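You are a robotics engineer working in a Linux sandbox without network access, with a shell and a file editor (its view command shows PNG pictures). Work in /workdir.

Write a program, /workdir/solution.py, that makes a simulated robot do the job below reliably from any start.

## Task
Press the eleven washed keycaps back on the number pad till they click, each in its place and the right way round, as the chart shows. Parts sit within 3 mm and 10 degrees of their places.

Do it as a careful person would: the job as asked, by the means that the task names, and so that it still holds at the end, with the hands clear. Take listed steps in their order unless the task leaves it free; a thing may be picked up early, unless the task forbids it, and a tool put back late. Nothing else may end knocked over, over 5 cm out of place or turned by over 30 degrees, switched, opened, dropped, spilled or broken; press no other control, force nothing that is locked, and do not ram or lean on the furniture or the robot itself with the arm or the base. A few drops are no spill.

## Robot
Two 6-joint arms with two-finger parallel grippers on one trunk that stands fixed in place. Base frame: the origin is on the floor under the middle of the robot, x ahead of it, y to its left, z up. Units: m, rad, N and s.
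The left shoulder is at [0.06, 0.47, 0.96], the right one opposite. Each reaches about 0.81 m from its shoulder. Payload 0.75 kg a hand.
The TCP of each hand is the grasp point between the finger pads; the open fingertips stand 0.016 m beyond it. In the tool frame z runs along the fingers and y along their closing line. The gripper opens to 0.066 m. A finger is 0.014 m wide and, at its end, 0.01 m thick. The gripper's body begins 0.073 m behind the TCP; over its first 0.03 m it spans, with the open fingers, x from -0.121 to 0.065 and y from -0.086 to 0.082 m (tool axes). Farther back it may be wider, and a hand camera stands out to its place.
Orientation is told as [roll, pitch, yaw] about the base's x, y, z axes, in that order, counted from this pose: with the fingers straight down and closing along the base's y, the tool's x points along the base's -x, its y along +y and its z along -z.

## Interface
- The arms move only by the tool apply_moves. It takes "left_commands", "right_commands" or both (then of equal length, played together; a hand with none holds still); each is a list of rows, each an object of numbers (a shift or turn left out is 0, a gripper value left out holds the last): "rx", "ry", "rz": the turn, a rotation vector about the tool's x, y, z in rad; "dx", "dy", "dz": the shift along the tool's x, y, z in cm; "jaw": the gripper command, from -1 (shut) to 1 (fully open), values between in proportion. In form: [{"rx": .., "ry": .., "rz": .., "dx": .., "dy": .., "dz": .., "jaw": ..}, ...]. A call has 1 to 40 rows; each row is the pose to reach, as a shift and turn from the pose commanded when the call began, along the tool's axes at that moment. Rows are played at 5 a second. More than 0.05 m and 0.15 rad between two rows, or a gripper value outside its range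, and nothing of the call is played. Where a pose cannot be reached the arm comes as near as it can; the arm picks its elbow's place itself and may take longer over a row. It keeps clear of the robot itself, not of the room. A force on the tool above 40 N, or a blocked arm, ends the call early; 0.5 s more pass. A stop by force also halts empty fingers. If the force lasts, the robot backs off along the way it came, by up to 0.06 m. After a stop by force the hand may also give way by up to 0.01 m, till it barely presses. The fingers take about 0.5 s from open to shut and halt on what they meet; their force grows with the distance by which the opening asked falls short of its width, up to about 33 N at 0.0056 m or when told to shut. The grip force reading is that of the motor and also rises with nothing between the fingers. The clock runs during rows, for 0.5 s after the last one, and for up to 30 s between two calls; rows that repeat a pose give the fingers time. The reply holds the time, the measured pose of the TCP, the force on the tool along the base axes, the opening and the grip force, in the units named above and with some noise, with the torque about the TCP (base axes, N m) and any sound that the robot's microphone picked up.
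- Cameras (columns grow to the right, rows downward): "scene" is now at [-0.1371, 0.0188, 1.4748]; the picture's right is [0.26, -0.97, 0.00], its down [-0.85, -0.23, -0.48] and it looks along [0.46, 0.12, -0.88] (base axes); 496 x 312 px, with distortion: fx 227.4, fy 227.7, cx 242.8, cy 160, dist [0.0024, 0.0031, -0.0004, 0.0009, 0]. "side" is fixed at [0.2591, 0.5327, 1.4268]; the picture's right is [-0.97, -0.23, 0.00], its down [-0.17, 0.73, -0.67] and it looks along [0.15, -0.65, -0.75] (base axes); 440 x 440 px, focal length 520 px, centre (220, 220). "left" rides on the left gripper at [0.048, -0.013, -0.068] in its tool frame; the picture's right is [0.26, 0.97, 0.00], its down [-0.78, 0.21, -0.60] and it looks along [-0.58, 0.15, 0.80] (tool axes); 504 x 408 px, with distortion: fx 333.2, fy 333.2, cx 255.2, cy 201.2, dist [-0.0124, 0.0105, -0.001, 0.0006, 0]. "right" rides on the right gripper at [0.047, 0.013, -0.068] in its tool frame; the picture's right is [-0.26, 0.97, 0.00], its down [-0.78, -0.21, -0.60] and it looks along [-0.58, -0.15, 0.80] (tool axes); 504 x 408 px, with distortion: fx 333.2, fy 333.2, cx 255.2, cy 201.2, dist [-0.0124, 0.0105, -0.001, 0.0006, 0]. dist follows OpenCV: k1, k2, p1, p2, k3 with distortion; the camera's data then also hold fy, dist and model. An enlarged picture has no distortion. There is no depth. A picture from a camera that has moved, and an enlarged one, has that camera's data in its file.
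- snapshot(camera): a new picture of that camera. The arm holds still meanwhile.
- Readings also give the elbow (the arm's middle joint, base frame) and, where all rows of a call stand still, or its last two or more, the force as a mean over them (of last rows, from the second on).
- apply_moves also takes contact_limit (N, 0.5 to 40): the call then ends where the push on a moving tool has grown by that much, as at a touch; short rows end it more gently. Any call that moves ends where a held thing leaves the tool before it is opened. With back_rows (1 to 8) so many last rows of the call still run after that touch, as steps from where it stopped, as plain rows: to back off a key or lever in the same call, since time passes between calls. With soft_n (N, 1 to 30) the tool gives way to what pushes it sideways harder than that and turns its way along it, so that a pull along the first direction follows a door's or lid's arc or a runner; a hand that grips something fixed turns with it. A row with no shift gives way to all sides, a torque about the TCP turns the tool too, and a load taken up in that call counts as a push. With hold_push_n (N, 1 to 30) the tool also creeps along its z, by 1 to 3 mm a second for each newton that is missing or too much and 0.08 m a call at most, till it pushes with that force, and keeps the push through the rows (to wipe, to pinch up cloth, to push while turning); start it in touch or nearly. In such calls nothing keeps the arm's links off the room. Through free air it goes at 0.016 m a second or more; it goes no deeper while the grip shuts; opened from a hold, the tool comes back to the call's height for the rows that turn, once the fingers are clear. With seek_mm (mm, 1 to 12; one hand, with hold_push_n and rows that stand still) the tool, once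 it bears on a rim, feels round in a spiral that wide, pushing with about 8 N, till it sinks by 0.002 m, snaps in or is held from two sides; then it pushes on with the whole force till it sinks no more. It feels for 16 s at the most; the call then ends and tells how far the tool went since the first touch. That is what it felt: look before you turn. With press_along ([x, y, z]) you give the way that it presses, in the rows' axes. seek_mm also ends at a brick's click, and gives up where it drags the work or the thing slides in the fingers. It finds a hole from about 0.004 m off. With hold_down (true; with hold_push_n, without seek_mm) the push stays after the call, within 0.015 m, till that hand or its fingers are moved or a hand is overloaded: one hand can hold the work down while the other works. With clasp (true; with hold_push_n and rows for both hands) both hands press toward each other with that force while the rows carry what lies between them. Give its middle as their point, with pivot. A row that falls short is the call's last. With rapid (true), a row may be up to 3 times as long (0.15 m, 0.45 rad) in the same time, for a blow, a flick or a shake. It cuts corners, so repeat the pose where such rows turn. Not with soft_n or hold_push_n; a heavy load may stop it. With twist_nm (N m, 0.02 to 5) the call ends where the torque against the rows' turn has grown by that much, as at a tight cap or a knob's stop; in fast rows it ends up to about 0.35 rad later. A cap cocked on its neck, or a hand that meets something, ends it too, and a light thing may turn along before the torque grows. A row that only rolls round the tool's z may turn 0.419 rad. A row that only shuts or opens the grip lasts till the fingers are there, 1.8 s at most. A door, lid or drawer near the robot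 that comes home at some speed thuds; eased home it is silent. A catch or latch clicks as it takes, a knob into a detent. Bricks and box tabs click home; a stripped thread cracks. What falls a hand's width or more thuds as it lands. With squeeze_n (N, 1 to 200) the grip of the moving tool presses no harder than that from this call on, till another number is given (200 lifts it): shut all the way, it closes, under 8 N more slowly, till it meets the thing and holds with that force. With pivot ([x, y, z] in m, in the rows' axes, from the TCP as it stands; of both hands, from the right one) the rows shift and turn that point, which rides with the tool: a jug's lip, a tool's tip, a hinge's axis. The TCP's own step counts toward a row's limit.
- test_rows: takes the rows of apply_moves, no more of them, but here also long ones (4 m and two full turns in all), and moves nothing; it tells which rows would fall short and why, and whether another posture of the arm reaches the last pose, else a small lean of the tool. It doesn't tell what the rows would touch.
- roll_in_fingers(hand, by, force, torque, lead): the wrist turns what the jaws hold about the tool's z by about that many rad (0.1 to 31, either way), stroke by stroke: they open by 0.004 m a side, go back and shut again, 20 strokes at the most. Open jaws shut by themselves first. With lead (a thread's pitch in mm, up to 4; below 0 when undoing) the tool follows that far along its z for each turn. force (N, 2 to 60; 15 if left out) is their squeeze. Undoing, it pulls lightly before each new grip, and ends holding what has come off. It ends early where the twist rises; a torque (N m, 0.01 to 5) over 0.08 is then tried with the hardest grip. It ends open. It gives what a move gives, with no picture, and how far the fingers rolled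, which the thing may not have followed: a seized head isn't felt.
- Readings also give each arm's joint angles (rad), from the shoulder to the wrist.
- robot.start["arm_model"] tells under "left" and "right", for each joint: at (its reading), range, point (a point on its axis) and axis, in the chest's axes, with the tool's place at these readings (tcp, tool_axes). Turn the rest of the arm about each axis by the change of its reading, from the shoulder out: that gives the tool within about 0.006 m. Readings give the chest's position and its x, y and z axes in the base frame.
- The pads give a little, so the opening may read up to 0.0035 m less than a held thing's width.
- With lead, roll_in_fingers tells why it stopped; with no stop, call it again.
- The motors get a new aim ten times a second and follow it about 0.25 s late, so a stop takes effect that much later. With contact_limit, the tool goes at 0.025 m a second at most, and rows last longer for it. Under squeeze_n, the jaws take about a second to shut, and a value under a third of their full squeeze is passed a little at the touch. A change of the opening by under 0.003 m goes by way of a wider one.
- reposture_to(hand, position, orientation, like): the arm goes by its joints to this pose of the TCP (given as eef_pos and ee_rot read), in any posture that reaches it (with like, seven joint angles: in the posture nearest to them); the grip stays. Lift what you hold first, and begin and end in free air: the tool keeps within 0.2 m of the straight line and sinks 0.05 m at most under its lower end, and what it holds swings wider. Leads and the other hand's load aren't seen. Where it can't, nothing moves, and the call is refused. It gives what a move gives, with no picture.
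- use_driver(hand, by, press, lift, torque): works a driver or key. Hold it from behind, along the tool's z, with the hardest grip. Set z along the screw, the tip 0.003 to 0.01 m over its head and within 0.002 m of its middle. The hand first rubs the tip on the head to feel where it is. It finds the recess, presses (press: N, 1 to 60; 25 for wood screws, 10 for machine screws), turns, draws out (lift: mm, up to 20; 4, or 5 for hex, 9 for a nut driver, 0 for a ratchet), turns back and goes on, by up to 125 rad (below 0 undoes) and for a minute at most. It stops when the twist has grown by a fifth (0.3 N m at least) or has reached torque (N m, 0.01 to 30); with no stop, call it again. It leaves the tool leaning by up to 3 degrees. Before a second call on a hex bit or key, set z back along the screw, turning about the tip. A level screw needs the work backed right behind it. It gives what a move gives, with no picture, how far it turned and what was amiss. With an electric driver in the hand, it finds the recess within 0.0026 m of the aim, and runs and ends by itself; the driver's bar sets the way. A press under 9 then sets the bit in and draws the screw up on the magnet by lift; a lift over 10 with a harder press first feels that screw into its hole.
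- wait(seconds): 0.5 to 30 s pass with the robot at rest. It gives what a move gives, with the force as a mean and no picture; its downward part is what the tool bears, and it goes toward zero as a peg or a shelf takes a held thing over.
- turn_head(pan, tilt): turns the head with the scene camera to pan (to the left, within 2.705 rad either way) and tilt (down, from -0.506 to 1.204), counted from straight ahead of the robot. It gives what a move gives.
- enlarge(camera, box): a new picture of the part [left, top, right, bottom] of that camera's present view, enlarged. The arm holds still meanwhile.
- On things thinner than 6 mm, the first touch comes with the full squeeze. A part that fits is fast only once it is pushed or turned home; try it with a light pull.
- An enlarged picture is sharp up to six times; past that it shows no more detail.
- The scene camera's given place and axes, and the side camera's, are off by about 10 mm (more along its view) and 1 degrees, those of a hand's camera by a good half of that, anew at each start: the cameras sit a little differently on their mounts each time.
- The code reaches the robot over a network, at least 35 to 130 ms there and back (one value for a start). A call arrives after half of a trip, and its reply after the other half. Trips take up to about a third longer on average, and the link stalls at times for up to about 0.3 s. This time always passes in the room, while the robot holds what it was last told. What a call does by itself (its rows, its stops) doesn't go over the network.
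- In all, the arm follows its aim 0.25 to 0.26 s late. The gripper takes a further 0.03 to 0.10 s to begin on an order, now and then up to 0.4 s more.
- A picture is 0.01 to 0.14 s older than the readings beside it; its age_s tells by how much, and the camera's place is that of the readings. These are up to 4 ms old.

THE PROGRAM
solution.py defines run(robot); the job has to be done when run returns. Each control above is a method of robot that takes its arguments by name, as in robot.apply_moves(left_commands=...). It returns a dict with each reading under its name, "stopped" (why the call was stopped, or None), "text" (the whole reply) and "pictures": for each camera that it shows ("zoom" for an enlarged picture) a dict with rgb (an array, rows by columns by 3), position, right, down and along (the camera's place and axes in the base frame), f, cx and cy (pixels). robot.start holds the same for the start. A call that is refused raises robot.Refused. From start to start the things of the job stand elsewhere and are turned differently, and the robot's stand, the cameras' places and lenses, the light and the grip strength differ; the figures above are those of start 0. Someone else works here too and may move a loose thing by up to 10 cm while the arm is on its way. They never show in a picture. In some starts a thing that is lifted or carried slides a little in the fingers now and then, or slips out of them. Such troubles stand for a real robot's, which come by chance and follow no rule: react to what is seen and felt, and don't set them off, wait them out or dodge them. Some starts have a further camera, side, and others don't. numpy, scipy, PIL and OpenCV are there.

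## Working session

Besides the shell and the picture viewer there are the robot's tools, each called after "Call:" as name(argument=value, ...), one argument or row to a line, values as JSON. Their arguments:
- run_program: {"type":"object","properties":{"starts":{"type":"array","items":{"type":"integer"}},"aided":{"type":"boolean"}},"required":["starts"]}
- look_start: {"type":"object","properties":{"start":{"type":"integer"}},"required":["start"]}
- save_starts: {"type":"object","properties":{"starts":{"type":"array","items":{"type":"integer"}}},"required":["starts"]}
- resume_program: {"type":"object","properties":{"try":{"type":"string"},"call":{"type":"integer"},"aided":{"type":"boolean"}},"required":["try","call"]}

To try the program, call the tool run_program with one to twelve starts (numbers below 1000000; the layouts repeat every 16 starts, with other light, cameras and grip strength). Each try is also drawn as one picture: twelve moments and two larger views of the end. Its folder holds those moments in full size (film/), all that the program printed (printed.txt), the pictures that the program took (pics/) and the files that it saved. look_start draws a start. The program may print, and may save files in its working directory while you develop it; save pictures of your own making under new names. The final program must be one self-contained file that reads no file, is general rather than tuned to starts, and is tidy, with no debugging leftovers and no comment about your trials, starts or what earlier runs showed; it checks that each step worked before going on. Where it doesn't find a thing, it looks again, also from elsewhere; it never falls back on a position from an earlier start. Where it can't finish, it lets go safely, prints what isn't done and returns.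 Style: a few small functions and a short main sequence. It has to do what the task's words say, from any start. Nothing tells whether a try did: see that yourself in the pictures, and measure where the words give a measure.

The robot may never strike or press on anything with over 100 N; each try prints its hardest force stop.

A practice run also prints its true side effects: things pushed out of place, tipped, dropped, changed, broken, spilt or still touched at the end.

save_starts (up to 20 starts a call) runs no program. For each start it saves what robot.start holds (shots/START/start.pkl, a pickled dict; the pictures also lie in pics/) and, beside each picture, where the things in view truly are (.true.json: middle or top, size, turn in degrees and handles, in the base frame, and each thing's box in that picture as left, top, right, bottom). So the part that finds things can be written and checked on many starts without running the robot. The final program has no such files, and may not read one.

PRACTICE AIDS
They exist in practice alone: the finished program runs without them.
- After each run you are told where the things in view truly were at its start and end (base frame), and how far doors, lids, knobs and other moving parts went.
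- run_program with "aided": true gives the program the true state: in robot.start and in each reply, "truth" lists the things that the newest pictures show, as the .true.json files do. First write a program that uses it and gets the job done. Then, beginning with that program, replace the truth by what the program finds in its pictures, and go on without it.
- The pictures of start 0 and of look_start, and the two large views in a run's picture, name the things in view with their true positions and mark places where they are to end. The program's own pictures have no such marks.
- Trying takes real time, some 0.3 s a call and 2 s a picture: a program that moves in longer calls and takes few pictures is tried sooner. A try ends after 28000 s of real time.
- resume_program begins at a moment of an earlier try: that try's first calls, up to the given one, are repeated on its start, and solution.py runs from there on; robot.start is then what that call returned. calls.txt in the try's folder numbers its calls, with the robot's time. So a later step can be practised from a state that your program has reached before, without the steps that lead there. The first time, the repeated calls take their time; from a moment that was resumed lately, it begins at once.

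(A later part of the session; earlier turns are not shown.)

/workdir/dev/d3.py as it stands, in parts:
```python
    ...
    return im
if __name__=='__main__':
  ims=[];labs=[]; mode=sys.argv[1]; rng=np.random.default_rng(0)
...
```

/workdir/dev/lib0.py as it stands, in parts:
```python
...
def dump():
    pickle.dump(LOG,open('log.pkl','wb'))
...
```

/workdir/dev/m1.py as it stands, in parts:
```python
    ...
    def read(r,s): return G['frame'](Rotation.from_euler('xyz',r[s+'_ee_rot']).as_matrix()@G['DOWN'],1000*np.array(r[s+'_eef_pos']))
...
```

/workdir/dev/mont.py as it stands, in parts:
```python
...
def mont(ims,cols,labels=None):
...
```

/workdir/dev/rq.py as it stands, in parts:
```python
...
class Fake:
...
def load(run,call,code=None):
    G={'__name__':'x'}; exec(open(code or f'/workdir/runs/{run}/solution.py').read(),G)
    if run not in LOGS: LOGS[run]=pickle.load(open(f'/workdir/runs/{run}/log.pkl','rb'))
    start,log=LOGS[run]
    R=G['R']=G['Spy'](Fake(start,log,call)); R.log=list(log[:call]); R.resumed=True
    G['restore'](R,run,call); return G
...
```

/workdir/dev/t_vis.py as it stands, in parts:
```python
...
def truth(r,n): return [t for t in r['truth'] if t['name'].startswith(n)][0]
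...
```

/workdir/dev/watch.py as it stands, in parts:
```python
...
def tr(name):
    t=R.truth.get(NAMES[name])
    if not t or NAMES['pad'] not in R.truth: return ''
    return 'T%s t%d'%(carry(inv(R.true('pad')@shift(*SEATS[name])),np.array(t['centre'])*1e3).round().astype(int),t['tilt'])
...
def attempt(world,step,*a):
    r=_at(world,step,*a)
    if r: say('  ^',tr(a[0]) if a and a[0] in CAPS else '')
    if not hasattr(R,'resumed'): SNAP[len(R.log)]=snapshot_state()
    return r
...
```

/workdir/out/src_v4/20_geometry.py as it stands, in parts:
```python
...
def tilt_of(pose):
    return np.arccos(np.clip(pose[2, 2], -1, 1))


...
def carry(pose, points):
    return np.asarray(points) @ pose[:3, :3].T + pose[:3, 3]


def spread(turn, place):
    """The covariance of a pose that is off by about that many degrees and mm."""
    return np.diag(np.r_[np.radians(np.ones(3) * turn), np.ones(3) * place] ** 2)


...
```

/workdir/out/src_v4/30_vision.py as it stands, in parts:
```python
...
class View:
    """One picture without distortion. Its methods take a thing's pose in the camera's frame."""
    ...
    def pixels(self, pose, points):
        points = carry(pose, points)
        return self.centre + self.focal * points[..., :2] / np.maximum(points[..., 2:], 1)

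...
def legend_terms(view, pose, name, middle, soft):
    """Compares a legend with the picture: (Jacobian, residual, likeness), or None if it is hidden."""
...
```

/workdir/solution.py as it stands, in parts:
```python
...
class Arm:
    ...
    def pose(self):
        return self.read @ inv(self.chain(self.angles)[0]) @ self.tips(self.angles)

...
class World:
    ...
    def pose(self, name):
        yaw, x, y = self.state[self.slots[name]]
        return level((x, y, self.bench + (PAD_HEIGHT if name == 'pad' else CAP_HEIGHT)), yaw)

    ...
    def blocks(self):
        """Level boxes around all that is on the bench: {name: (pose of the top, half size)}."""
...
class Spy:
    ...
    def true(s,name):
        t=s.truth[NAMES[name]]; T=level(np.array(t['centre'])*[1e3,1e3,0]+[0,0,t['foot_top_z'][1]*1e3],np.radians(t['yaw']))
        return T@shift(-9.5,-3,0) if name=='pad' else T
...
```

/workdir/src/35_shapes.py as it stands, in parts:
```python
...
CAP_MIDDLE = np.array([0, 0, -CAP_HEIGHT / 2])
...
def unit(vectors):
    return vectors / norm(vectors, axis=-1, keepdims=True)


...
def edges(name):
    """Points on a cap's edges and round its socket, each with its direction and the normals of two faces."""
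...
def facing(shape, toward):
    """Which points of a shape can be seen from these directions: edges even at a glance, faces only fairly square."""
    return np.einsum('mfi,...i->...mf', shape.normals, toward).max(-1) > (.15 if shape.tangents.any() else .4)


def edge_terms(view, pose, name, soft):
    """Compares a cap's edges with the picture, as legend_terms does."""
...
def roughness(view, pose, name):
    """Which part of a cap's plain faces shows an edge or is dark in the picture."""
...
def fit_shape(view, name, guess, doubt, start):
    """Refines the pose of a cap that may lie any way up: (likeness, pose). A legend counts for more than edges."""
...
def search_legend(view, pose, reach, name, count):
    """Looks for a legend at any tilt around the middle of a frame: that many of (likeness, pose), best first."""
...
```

```bash
cd /workdir && sed -i "s/if not hasattr(R,'resumed'): SNAP/if 'resumed' not in vars(R): SNAP/" dev/watch.py runs/023_*/solution.py && cat > dev/q2.py <<'E'
"""full replay of a run: loud print, snapshots, and the data of every see_askew"""
import sys,os; sys.path.insert(0,'/workdir/dev'); from rq import *
run=sys.argv[1]; G={'__name__':'x'}; exec(open(f'/workdir/runs/{run}/solution.py').read(),G)
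start,log=pickle.load(open(f'/workdir/runs/{run}/log.pkl','rb')); os.chdir(f'/workdir/runs/{run}')
R=G['Spy'](Fake(start,log,0)); G['LOUD'][0]=True; D=[]
f=G['fit_askew']
def g(view,name,middle,reach,starts=()):
    r=f(view,name,middle,reach,starts); W=G['W']; arm=next(a for a in W.arms if a.side==R.log[-1][1]['camera'])
    D.append(dict(i=len(R.log)-1,name=name,middle=middle,reach=reach,starts=starts,result=r,clear=np.packbits(view.clear>0),camera=arm.camera,pad=W.pose('pad'),truepad=R.true('pad'),seated=set(W.seated),blocks=W.blocks(),bench=W.bench,truth=R.truth[G['NAMES'][name]]))
    return r
G['fit_askew']=g
try: G['main'](R)
except End: pass
pickle.dump(D,open('askew.pkl','wb'))
E
export OMP_NUM_THREADS=1 OPENBLAS_NUM_THREADS=1
(python3 dev/q2.py 023_start28 > runs/023_start28/loud.txt 2>&1; python3 dev/q2.py 023_start25 > runs/023_start25/loud.txt 2>&1) & (python3 dev/q2.py 023_start21 > runs/023_start21/loud.txt 2>&1;python3 dev/q2.py 023_start27 > runs/023_start27/loud.txt 2>&1) & sleep 400; tail -n 3 runs/023_*/loud.txt
```

```text
==> runs/023_start21/loud.txt <==
1385 #710 == 2 right cost 0.2 yaw -90 lean 0 rol at [ 369. -194.] 
1404 #722   held yaw -90 lean 0 roll -0 xy [-0.   0.4] low -8.3 w 16.0 n8
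1414 #725 DROP
==> runs/023_start28/loud.txt <==
advance('6',): the fingers are empty
1585 #858   ^ T[ 1 -9 -6] t46
1588 #861   lies False T[ 1 -9 -6] t46
```

```bash
cd /workdir && grep -n -E "==|let go|lies|click" runs/023_start28/loud.txt | cut -c1-170 | head -40
```

```text
5: 114 #54 == 0 right cost 1.2 yaw -180 lean -23  at [ 528. -122.] 
10: 140 #69   lies False T[ 14 -31 -21] t100
15: 244 #105   let go yaw -99 lean -77 roll 2 xy [-1.1 -2.5] low -8.6 from xyz [-26.3 -57.9 -11.6] rot [   7.  -54. -161.] elbow 1.56 n4
17: 252 #110 == 0 left cost 0.9 yaw 90 lean -16 ro at [392.  53.] 
19: 290 #133   let go yaw 90 lean -16 roll 1 xy [-0.1  5.6] low -8.8 from xyz [ 0.7 -0.4  7.6] rot [-0. -1.  1.] elbow 0.96 n6
20: 296 #138   lies False T[ 1  6 -6] t41
23: 300 #141   lies False T[ 1  6 -6] t41
27: 335 #159   let go yaw -89 lean -56 roll -1 xy [0.2 1.3] low -8.9 from xyz [-22.7 -57.7 -14.5] rot [   7.  -20. -140.] elbow 1.14 n5
28: 338 #161 == 0 left cost 1.3 yaw -90 lean 16 ro at [405.  51.] 
30: 371 #183   let go yaw -90 lean 16 roll -2 xy [-0.3  5.1] low -7.9 from xyz [ 0.2 -0.1  7.2] rot [0. 0. 0.] elbow 0.93 n4
31: 377 #188   lies xyz [0.4 0.3 1.3] rot [-0. -1.  0.] T[ 1 -1 -5] t0
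32:advance('0',): the cap does not click
34: 387 #197   lies xyz [0.6 0.3 1. ] rot [-0. -1.  3.] T[ 0 -2 -5] t0
35: 394 #201 click 0
36: 394 #201 == . left cost 1.4 yaw 0 lean -23 rol at [469. 222.] 
41: 431 #219   lies False T[-4  6 -4] t22
45: 479 #243   let go yaw -176 lean -36 roll -9 xy [-2.3 -1.9] low -12.3 from xyz [-54.6 -58.  -13.6] rot [-11.  -2. -49.] elbow 1.18 n7
46: 482 #245 == . right cost 1.4 yaw 0 lean 16 roll at [404.  51.] 
48: 524 #269   let go yaw -0 lean 15 roll -0 xy [-5.8  0.1] low -7.6 from xyz [0.8 0.4 5.1] rot [ 0.  0. -0.] elbow 1.00 n6
49: 529 #274   lies xyz [ 0.3 -0.   1.3] rot [-0.  1.  0.] T[ 1 -1 -5] t0
50:advance('.',): the cap does not click
52: 545 #286   lies xyz [ 0.1 -0.1  1.2] rot [-1.  1.  2.] T[ 0 -1 -5] t0
53:advance('.',): the cap does not click
55: 559 #297   lies xyz [0.1 0.2 1.3] rot [-1.  1.  1.] T[ 1 -1 -5] t0
56:advance('.',): the cap does not click
58: 569 #306   lies xyz [-0.2  0.4  1. ] rot [-1.  0.  2.] T[ 1 -1 -5] t0
59:advance('.',): the cap does not click
61: 579 #315   lies xyz [0.1 0.1 1.2] rot [-1.  0.  3.] T[ 0 -1 -5] t0
62: 586 #319 click .
63: 586 #319 == 4 right cost 2.2 yaw -180 lean -30  at [ 370. -122.] 
65: 630 #346   let go yaw -179 lean -31 roll 0 xy [-6.4  0.3] low -8.7 from xyz [0.  0.1 5.2] rot [-0. -0. -0.] elbow 0.85 n6
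66: 635 #351   lies xyz [-0.2  0.1  1.3] rot [-1.  1. -0.] T[ 0 -1 -5] t0
67: 641 #354 click 4
68: 641 #354 == 5 left cost 5.4 yaw 0 lean -23 rol at [398. -18.] 
73: 694 #385   lies False T[  70 -149  -23] t0
78: 736 #408   lies False T[  70 -149  -23] t0
80: 790 #437 == 5 right cost 1.4 yaw -180 lean -23  at [339. -42.] 
82: 837 #466   let go yaw 180 lean -22 roll -0 xy [-6.   0.2] low -7.1 from xyz [0.3 0.  5.7] rot [ 0.  0. -0.] elbow 0.82 n10
83: 843 #471   lies xyz [-1.1  0.6  1.2] rot [-0. -0. -0.] T[ 1 -1 -5] t0
84: 852 #476 click 5
```

```bash
cd /workdir && python3 dev/lg.py 023_start28 280 297 out/m.png | cut -c1-150; grep -h -A1 "let go" runs/023_*/loud.txt | grep -B1 "lies False" | cut -c1-170
```

```text
127 283.6 apply l 7 [461.   15.8 784.4] [ -4.3 -13.9  -4.4] F [-0.9 -0.5 -0.9] w 35.4 3.0  
128 285.5 apply l 7 [462.1  16.8 784.4] [ -4.4 -13.9  -4.3] F [-1.   1.9  0.5] w 35.4 3.4  
129 287.5 apply l 7 [463.7  15.9 785.7] [ -4.6 -14.3  -4. ] F [ 2.7 -2.3 -0.6] w 35.4 2.9  
130 289.6 apply l 7 [462.   15.2 786.9] [ -4.5 -14.1  -4.4] F [ 0.2  0.1 -0.5] w 35.4 2.3  
131 pic left [183, 99, 314, 205]
132 pic left [0, 0, 384, 311]
133 292.4 apply l 1 [462.1  15.1 787. ] [ -4.5 -14.1  -4.3] F [-1.9  1.6 -0.9] w 40.5 0.1  
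134 294.4 apply l 7 [461.6  15.4 806.2] [ -4.4 -14.   -4.6] F [ 2.7 -2.3 -0.6] w 40.5 0.0  
135 296.3 apply l 5 [462.9  15.1 809.3] [ -4.  -14.5  -5.8] F [-0.1 -0.7 -0.2] w 46.3 0.0  
136 pic left [0, 0, 374, 303]
137 pic left [179, 18, 337, 146]
 290 #133   let go yaw 90 lean -16 roll 1 xy [-0.1  5.6] low -8.8 from xyz [ 0.7 -0.4  7.6] rot [-0. -1.  1.] elbow 0.96 n6
 296 #138   lies False T[ 1  6 -6] t41
```

View /workdir/out/m.png

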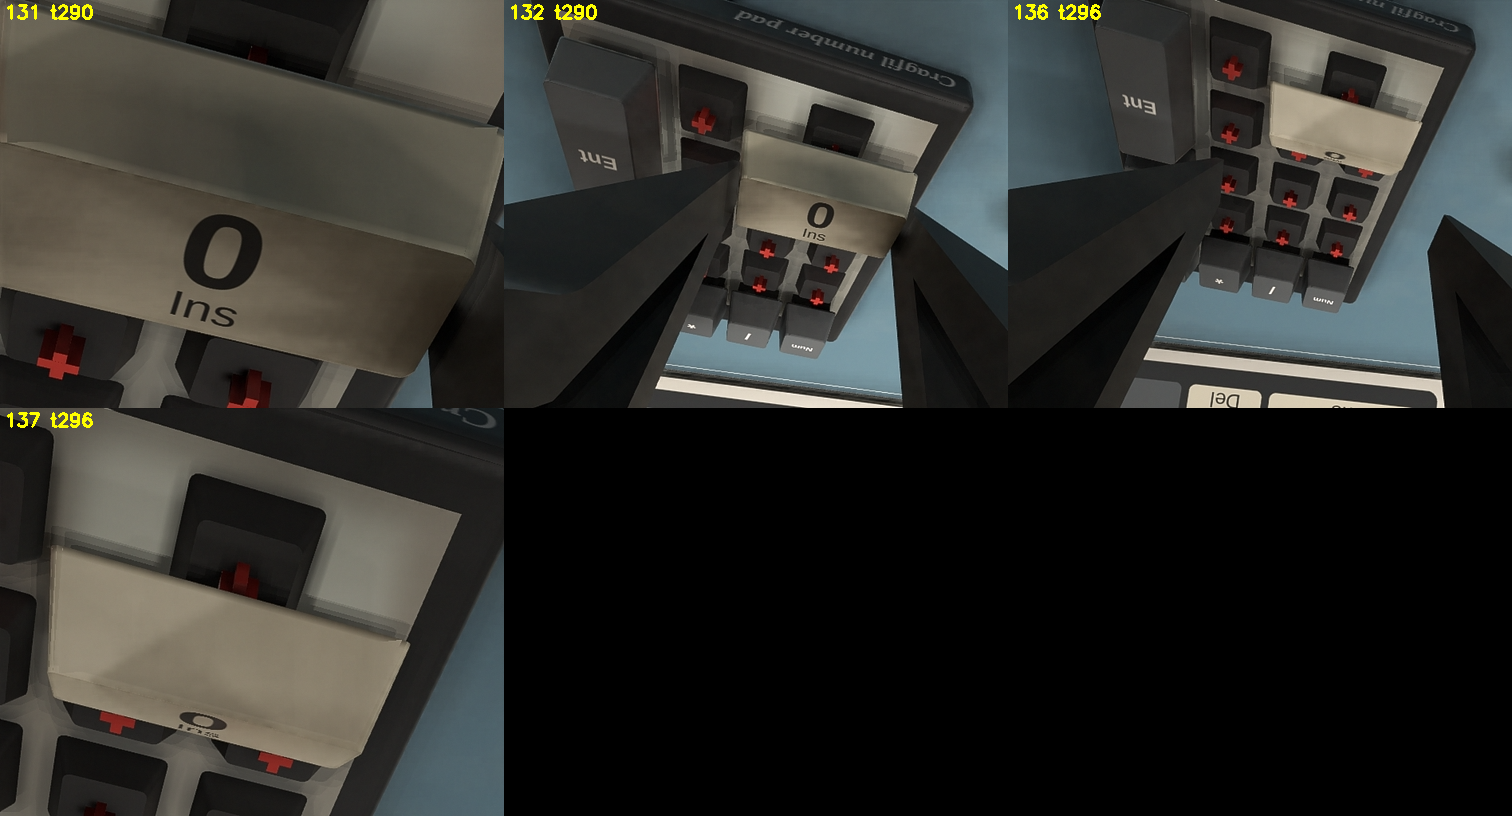

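```bash
cd /workdir && while pgrep -f q2.py >/dev/null; do sleep 10; done; tail -qn1 runs/023_*/loud.txt; cat > dev/q3.py <<'E'
import pickle,glob,sys,numpy as np,cv2
sys.path.insert(0,'dev'); from mont import mont
for f in sorted(glob.glob('src/[1-3]*.py')): exec(open(f).read())
np.set_printoptions(precision=2,suppress=True,linewidth=200)
A=[]
for run in sorted(glob.glob('runs/023_*')):
    start,log=pickle.load(open(run+'/log.pkl','rb'))
    for d in pickle.load(open(run+'/askew.pkl','rb')):
        d['pic']=log[d['i']][2]['pictures']['zoom']; d['run']=run[5:]
        d['true']=carry(d['pad']@inv(d['truepad']),np.array(d['truth']['centre'])*1e3)
        A.append(d)
pickle.dump(A,open('out/askew.pkl','wb')); print(len(A))
rows=[]
for k,d in enumerate(A):
    like,pose=d['result']; W=d['camera']@pose; err=norm(carry(W,CAP_MIDDLE)-d['true']); tile=norm(((d['camera']@d['middle'])[:3,3]-d['true'])[:2])
    rows.append((k,like,err,tile,np.degrees(tilt_of(W))-d['truth']['tilt'],unit(inv(pose)[:3,3])[2],d['reach']))
R=np.array(rows); there=R[:,3]<R[:,6]; good=there&(R[:,2]<8)&(np.abs(R[:,4])<20)
print('there',there.sum(),'good',good.sum(),'good likeness',np.percentile(R[good,1],[0,2,5,10,25,50]))
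for lab,m in (('side',(R[:,5]<.35)&(R[:,5]>-.3)),('top',R[:,5]>=.35),('under',R[:,5]<=-.3)):
    print(lab,'good',np.sort(R[good&m,1])[:14],(good&m).sum(),'\n   false',np.sort(R[(R[:,2]>12)&m,1])[::-1][:24])
print('bad but there'); print(R[there&~(good&(R[:,1]>.7))])
E
python3 dev/q3.py
```

```text
Not pressed on: none
Not pressed on: none
Not pressed on: none
Not pressed on: none
718
there 279 good 259 good likeness [0.64 0.67 0.74 0.81 0.87 0.95]
side good [0.64 0.65 0.65 0.65 0.66 0.67 0.68 0.69 0.69 0.72 0.73 0.73 0.75 0.75] 58 
   false [0.94 0.93 0.93 0.89 0.89 0.89 0.88 0.87 0.87 0.87 0.87 0.87 0.86 0.86 0.86 0.86 0.85 0.85 0.84 0.83 0.83 0.83 0.83 0.82]
top good [0.83 0.85 0.87 0.93 0.95 0.96 0.98 0.99 1.02 1.02 1.03 1.03 1.03 1.06] 69 
   false [1.1  1.1  1.05 0.76 0.75 0.75 0.74 0.74 0.74 0.73 0.48 0.45]
under good [0.73 0.76 0.78 0.8  0.8  0.8  0.81 0.81 0.81 0.81 0.81 0.81 0.83 0.83] 132 
   false [0.74 0.74 0.74 0.73 0.72 0.72 0.69 0.67 0.67 0.67 0.66 0.66 0.65 0.65 0.64 0.64 0.63 0.63 0.63 0.63 0.62 0.62 0.62 0.61]
bad but there
[[  21.      0.73   23.88    1.13 -145.85   -0.07    8.  ]
 [  25.      0.74   28.88    1.37 -147.65   -0.07    8.  ]
 [ 136.      0.17   13.51   12.27  -66.34   -0.25   16.  ]
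 [ 160.      0.64    2.46    0.69    5.66   -0.1     8.  ]
 [ 163.      0.65    1.48    0.77    3.57   -0.2     8.  ]
 [ 167.      0.69    2.      0.85    3.85   -0.07    8.  ]
 [ 171.      0.68    1.72    0.85    2.54   -0.05    8.  ]
 [ 174.      0.69    5.59    0.89   -3.18   -0.1     8.  ]
 [ 177.      0.65    5.97    0.58    3.83   -0.21    8.  ]
 [ 181.      0.67    1.88    0.28   -0.15   -0.01    8.  ]
 [ 184.      0.66    1.92    0.75    2.71   -0.22    8.  ]
 [ 188.      0.65    2.86    0.69    5.03   -0.11    8.  ]
 [ 259.      0.94    2.64    0.81   36.21   -0.15    8.  ]
 [ 291.      0.72    9.66    1.7    41.36   -0.85    8.  ]
 [ 305.      0.85    8.47    2.25   -1.19   -0.84    8.  ]
 [ 471.      0.83    8.65    6.66   41.46   -0.26   16.  ]
 [ 503.      0.56    3.22   10.16  102.38   -0.95   16.  ]
 [ 522.      0.51    2.28    3.69  128.98   -0.71   16.  ]
 [ 527.      0.64    9.47    4.24   99.38   -0.83   16.  ]
 [ 528.      0.61    3.99   10.75  104.37   -0.9    16.  ]
 [ 563.      0.65   21.72   10.75  119.46   -0.64   16.  ]
 [ 571.      0.58    3.39   10.75  102.22   -0.9    16.  ]
 [ 605.      0.62    7.57   10.75   99.65   -0.84   16.  ]
 [ 647.      0.61   26.9     7.82   20.37    0.01   16.  ]
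 [ 648.      0.78    9.77   10.63   -1.64    0.92   16.  ]
 [ 661.      0.54    5.18    4.23   29.31    0.89   16.  ]
 [ 670.      1.05   13.38    8.18   30.46    0.99   16.  ]
 [ 671.      1.1    13.67    9.92   35.83    0.98   16.  ]
 [ 717.      0.63    5.25    6.34  146.24   -0.87    8.  ]]
```

```bash
cd /workdir && cat > dev/q4.py <<'E'
import pickle,glob,sys,numpy as np,cv2
sys.path.insert(0,'dev'); from mont import mont
for f in sorted(glob.glob('src/[1-3]*.py')): exec(open(f).read())
np.set_printoptions(precision=2,suppress=True,linewidth=200)
A=pickle.load(open('out/askew.pkl','rb'))
def view_of(d):
    v=View(d['pic']); v.clear=np.float32(np.unpackbits(d['clear'])[:v.gray.size].reshape(v.gray.shape)); return v
def tile(d,like,pose,k,s=130):
    v=view_of(d); im=d['pic']['rgb'][...,::-1].copy(); sh=edges(d['name']); seen=facing(sh,unit(inv(pose)[:3,3]-CAP_MIDDLE))
    for p in v.pixels(pose,sh.points[seen]): cv2.circle(im,(int(round(p[0])),int(round(p[1]))),2,(0,0,255),-1)
    p=v.pixels(inv(d['camera']),d['true'][None])[0]; cv2.circle(im,(int(p[0]),int(p[1])),4,(0,255,0),-1)
    c=v.pixels(pose,CAP_MIDDLE[None])[0].astype(int).clip(s,[504-s,408-s])
    return cv2.resize(im[c[1]-s:c[1]+s,c[0]-s:c[0]+s],(200,200)),'%d %s %.2f'%(k,d['name'],like)
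if __name__=='__main__':
    bad=[21,25,136,160,167,174,259,291,471,503,522,527,563,605,647,648,661,670,717]
    false=sorted([k for k,d in enumerate(A) if norm(carry(d['camera']@d['result'][1],CAP_MIDDLE)-d['true'])>14],key=lambda k:-A[k]['result'][0])
    T=[tile(A[k],*A[k]['result'],k) for k in bad+false[:42:2]]
    cv2.imwrite('out/m.png',mont([t[0] for t in T],8,[t[1] for t in T]))
E
python3 dev/q4.py
```

```text
(no output)
```

View /workdir/out/m.png

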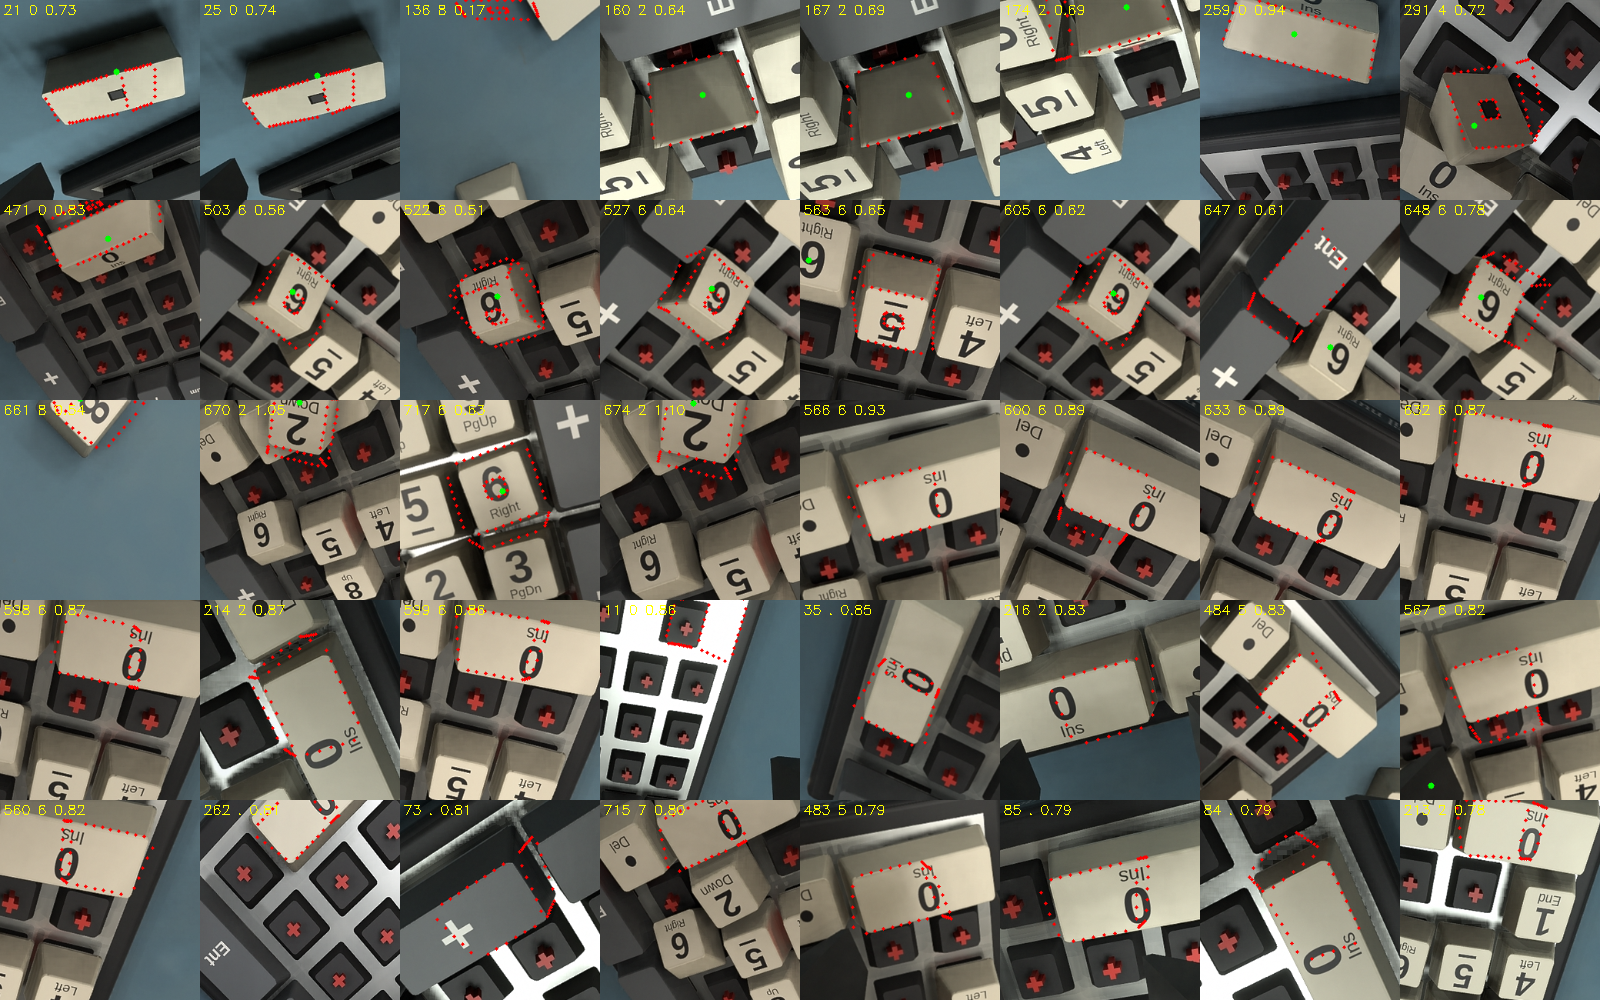

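```bash
cd /workdir && cat > dev/q5.py <<'E'
import sys; sys.argv=['x']; exec(open('dev/q4.py').read().split("if __name__")[0])
for k in (503,522,527,605,717,648,647):
    d=A[k]; v=view_of(d); name=d['name']; tr=search_legend(v,d['middle'],d['reach'],name,12); print(k,len(tr),name)
    for s,p in tr[:5]:
        out=[]
        for _ in range(2):
            like,p2=fit_shape(v,name,p,spread(12,4),p); t=legend_terms(v,p2,name,np.zeros(3),.2); e=edge_terms(v,p2,name,.2); p=p2
            out.append('%.2f leg %.2f edge %.2f rough %.2f tilt %.0f err %.1f'%(like,t[2] if t else -1,e[2] if e else -1,roughness(v,p2,name),np.degrees(tilt_of(d['camera']@p2)),norm(carry(d['camera']@p2,CAP_MIDDLE)-d['true'])))
        print('   %.2f'%s,' | '.join(out))
E
python3 dev/q5.py
```

```text
503 12 6
   0.72 0.37 leg 0.87 edge 0.77 rough 0.35 tilt 1 err 18.5 | 0.49 leg 0.88 edge 0.82 rough 0.31 tilt 2 err 18.9
   0.69 -0.52 leg 0.74 edge 0.59 rough 0.74 tilt 27 err 4.0 | -0.46 leg 0.75 edge 0.60 rough 0.72 tilt 25 err 3.6
   0.68 -1.27 leg 0.60 edge 0.45 rough 0.59 tilt 33 err 20.4 | -1.27 leg 0.60 edge 0.45 rough 0.59 tilt 33 err 20.4
   0.68 0.19 leg 0.92 edge 0.54 rough 0.59 tilt 60 err 12.5 | 0.74 leg 0.99 edge 0.66 rough 0.71 tilt 47 err 8.7
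   0.66 -0.41 leg 0.71 edge 0.74 rough 0.38 tilt 66 err 5.2 | -0.68 leg 0.65 edge 0.76 rough 0.37 tilt 62 err 5.8
522 12 6
   0.71 0.32 leg 0.92 edge 0.57 rough 0.53 tilt 63 err 5.0 | 0.64 leg 0.98 edge 0.57 rough 0.62 tilt 50 err 6.4
   0.71 -0.60 leg 0.71 edge 0.73 rough 0.72 tilt 20 err 3.3 | -0.46 leg 0.73 edge 0.75 rough 0.63 tilt 19 err 8.7
   0.71 -0.44 leg 0.74 edge 0.51 rough 0.53 tilt 90 err 8.8 | -0.41 leg 0.75 edge 0.53 rough 0.52 tilt 89 err 8.6
   0.70 -0.51 leg 0.74 edge 0.52 rough 0.55 tilt 75 err 7.1 | -0.43 leg 0.75 edge 0.56 rough 0.59 tilt 75 err 7.4
   0.70 0.17 leg 0.85 edge 0.72 rough 0.63 tilt 72 err 21.0 | 0.27 leg 0.87 edge 0.75 rough 0.64 tilt 69 err 21.4
527 7 6
   0.68 -0.59 leg 0.73 edge 0.57 rough 0.65 tilt 28 err 2.9 | -0.48 leg 0.75 edge 0.59 rough 0.69 tilt 24 err 2.6
   0.65 -1.15 leg 0.62 edge 0.46 rough 0.63 tilt 89 err 8.1 | -1.15 leg 0.62 edge 0.46 rough 0.63 tilt 89 err 8.1
   0.64 -1.53 leg 0.55 edge 0.40 rough 0.67 tilt 34 err 2.4 | -1.53 leg 0.55 edge 0.40 rough 0.67 tilt 34 err 2.4
   0.63 0.32 leg 0.92 edge 0.60 rough 0.60 tilt 64 err 5.4 | 0.70 leg 0.99 edge 0.70 rough 0.66 tilt 47 err 7.5
   0.63 0.48 leg 0.95 edge 0.59 rough 0.68 tilt 18 err 2.8 | 0.78 leg 0.99 edge 0.79 rough 0.71 tilt 38 err 3.0
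605 11 6
   0.70 0.41 leg 0.86 edge 0.82 rough 0.37 tilt 2 err 21.0 | 0.38 leg 0.86 edge 0.84 rough 0.38 tilt 2 err 20.8
   0.67 -1.25 leg 0.60 edge 0.46 rough 0.57 tilt 31 err 17.7 | -1.25 leg 0.60 edge 0.46 rough 0.57 tilt 31 err 17.7
   0.66 0.40 leg 0.93 edge 0.52 rough 0.56 tilt 59 err 9.1 | 0.78 leg 0.99 edge 0.72 rough 0.68 tilt 47 err 7.2
   0.64 -0.51 leg 0.75 edge 0.50 rough 0.71 tilt 28 err 6.8 | -0.48 leg 0.75 edge 0.53 rough 0.74 tilt 27 err 5.5
   0.64 -1.17 leg 0.62 edge 0.45 rough 0.65 tilt 72 err 11.5 | -1.17 leg 0.62 edge 0.45 rough 0.65 tilt 72 err 11.5
717 1 6
   0.61 -0.83 leg 0.64 edge 0.83 rough 0.73 tilt 46 err 2.6 | -1.03 leg 0.59 edge 0.87 rough 0.74 tilt 45 err 2.3
648 10 6
   0.72 0.45 leg 0.87 edge 0.81 rough 0.33 tilt 2 err 21.7 | 0.37 leg 0.85 edge 0.85 rough 0.37 tilt 2 err 22.5
   0.66 0.54 leg 0.96 edge 0.67 rough 0.68 tilt 49 err 10.5 | 0.78 leg 0.98 edge 0.77 rough 0.68 tilt 44 err 9.8
   0.65 0.34 leg 0.92 edge 0.58 rough 0.49 tilt 59 err 11.1 | 0.65 leg 0.96 edge 0.61 rough 0.59 tilt 45 err 14.7
   0.64 0.03 leg 0.85 edge 0.53 rough 0.56 tilt 14 err 20.3 | 0.49 leg 0.88 edge 0.81 rough 0.32 tilt 2 err 20.5
   0.63 -0.55 leg 0.74 edge 0.57 rough 0.65 tilt 29 err 6.1 | -0.55 leg 0.74 edge 0.56 rough 0.65 tilt 28 err 5.4
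647 11 6
   0.70 0.02 leg 0.83 edge 0.49 rough 0.43 tilt 8 err 26.4 | 0.43 leg 0.87 edge 0.81 rough 0.35 tilt 2 err 22.0
   0.68 -0.51 leg 0.75 edge 0.52 rough 0.66 tilt 30 err 3.6 | -0.46 leg 0.75 edge 0.52 rough 0.64 tilt 28 err 3.8
   0.65 0.32 leg 0.93 edge 0.65 rough 0.72 tilt 53 err 7.5 | 0.76 leg 0.98 edge 0.75 rough 0.66 tilt 46 err 9.0
   0.64 0.29 leg 0.91 edge 0.57 rough 0.50 tilt 61 err 10.0 | 0.62 leg 0.97 edge 0.70 rough 0.61 tilt 45 err 12.7
   0.64 -1.25 leg 0.58 edge 0.44 rough 0.56 tilt 90 err 9.8 | -1.25 leg 0.58 edge 0.44 rough 0.56 tilt 90 err 9.8
```

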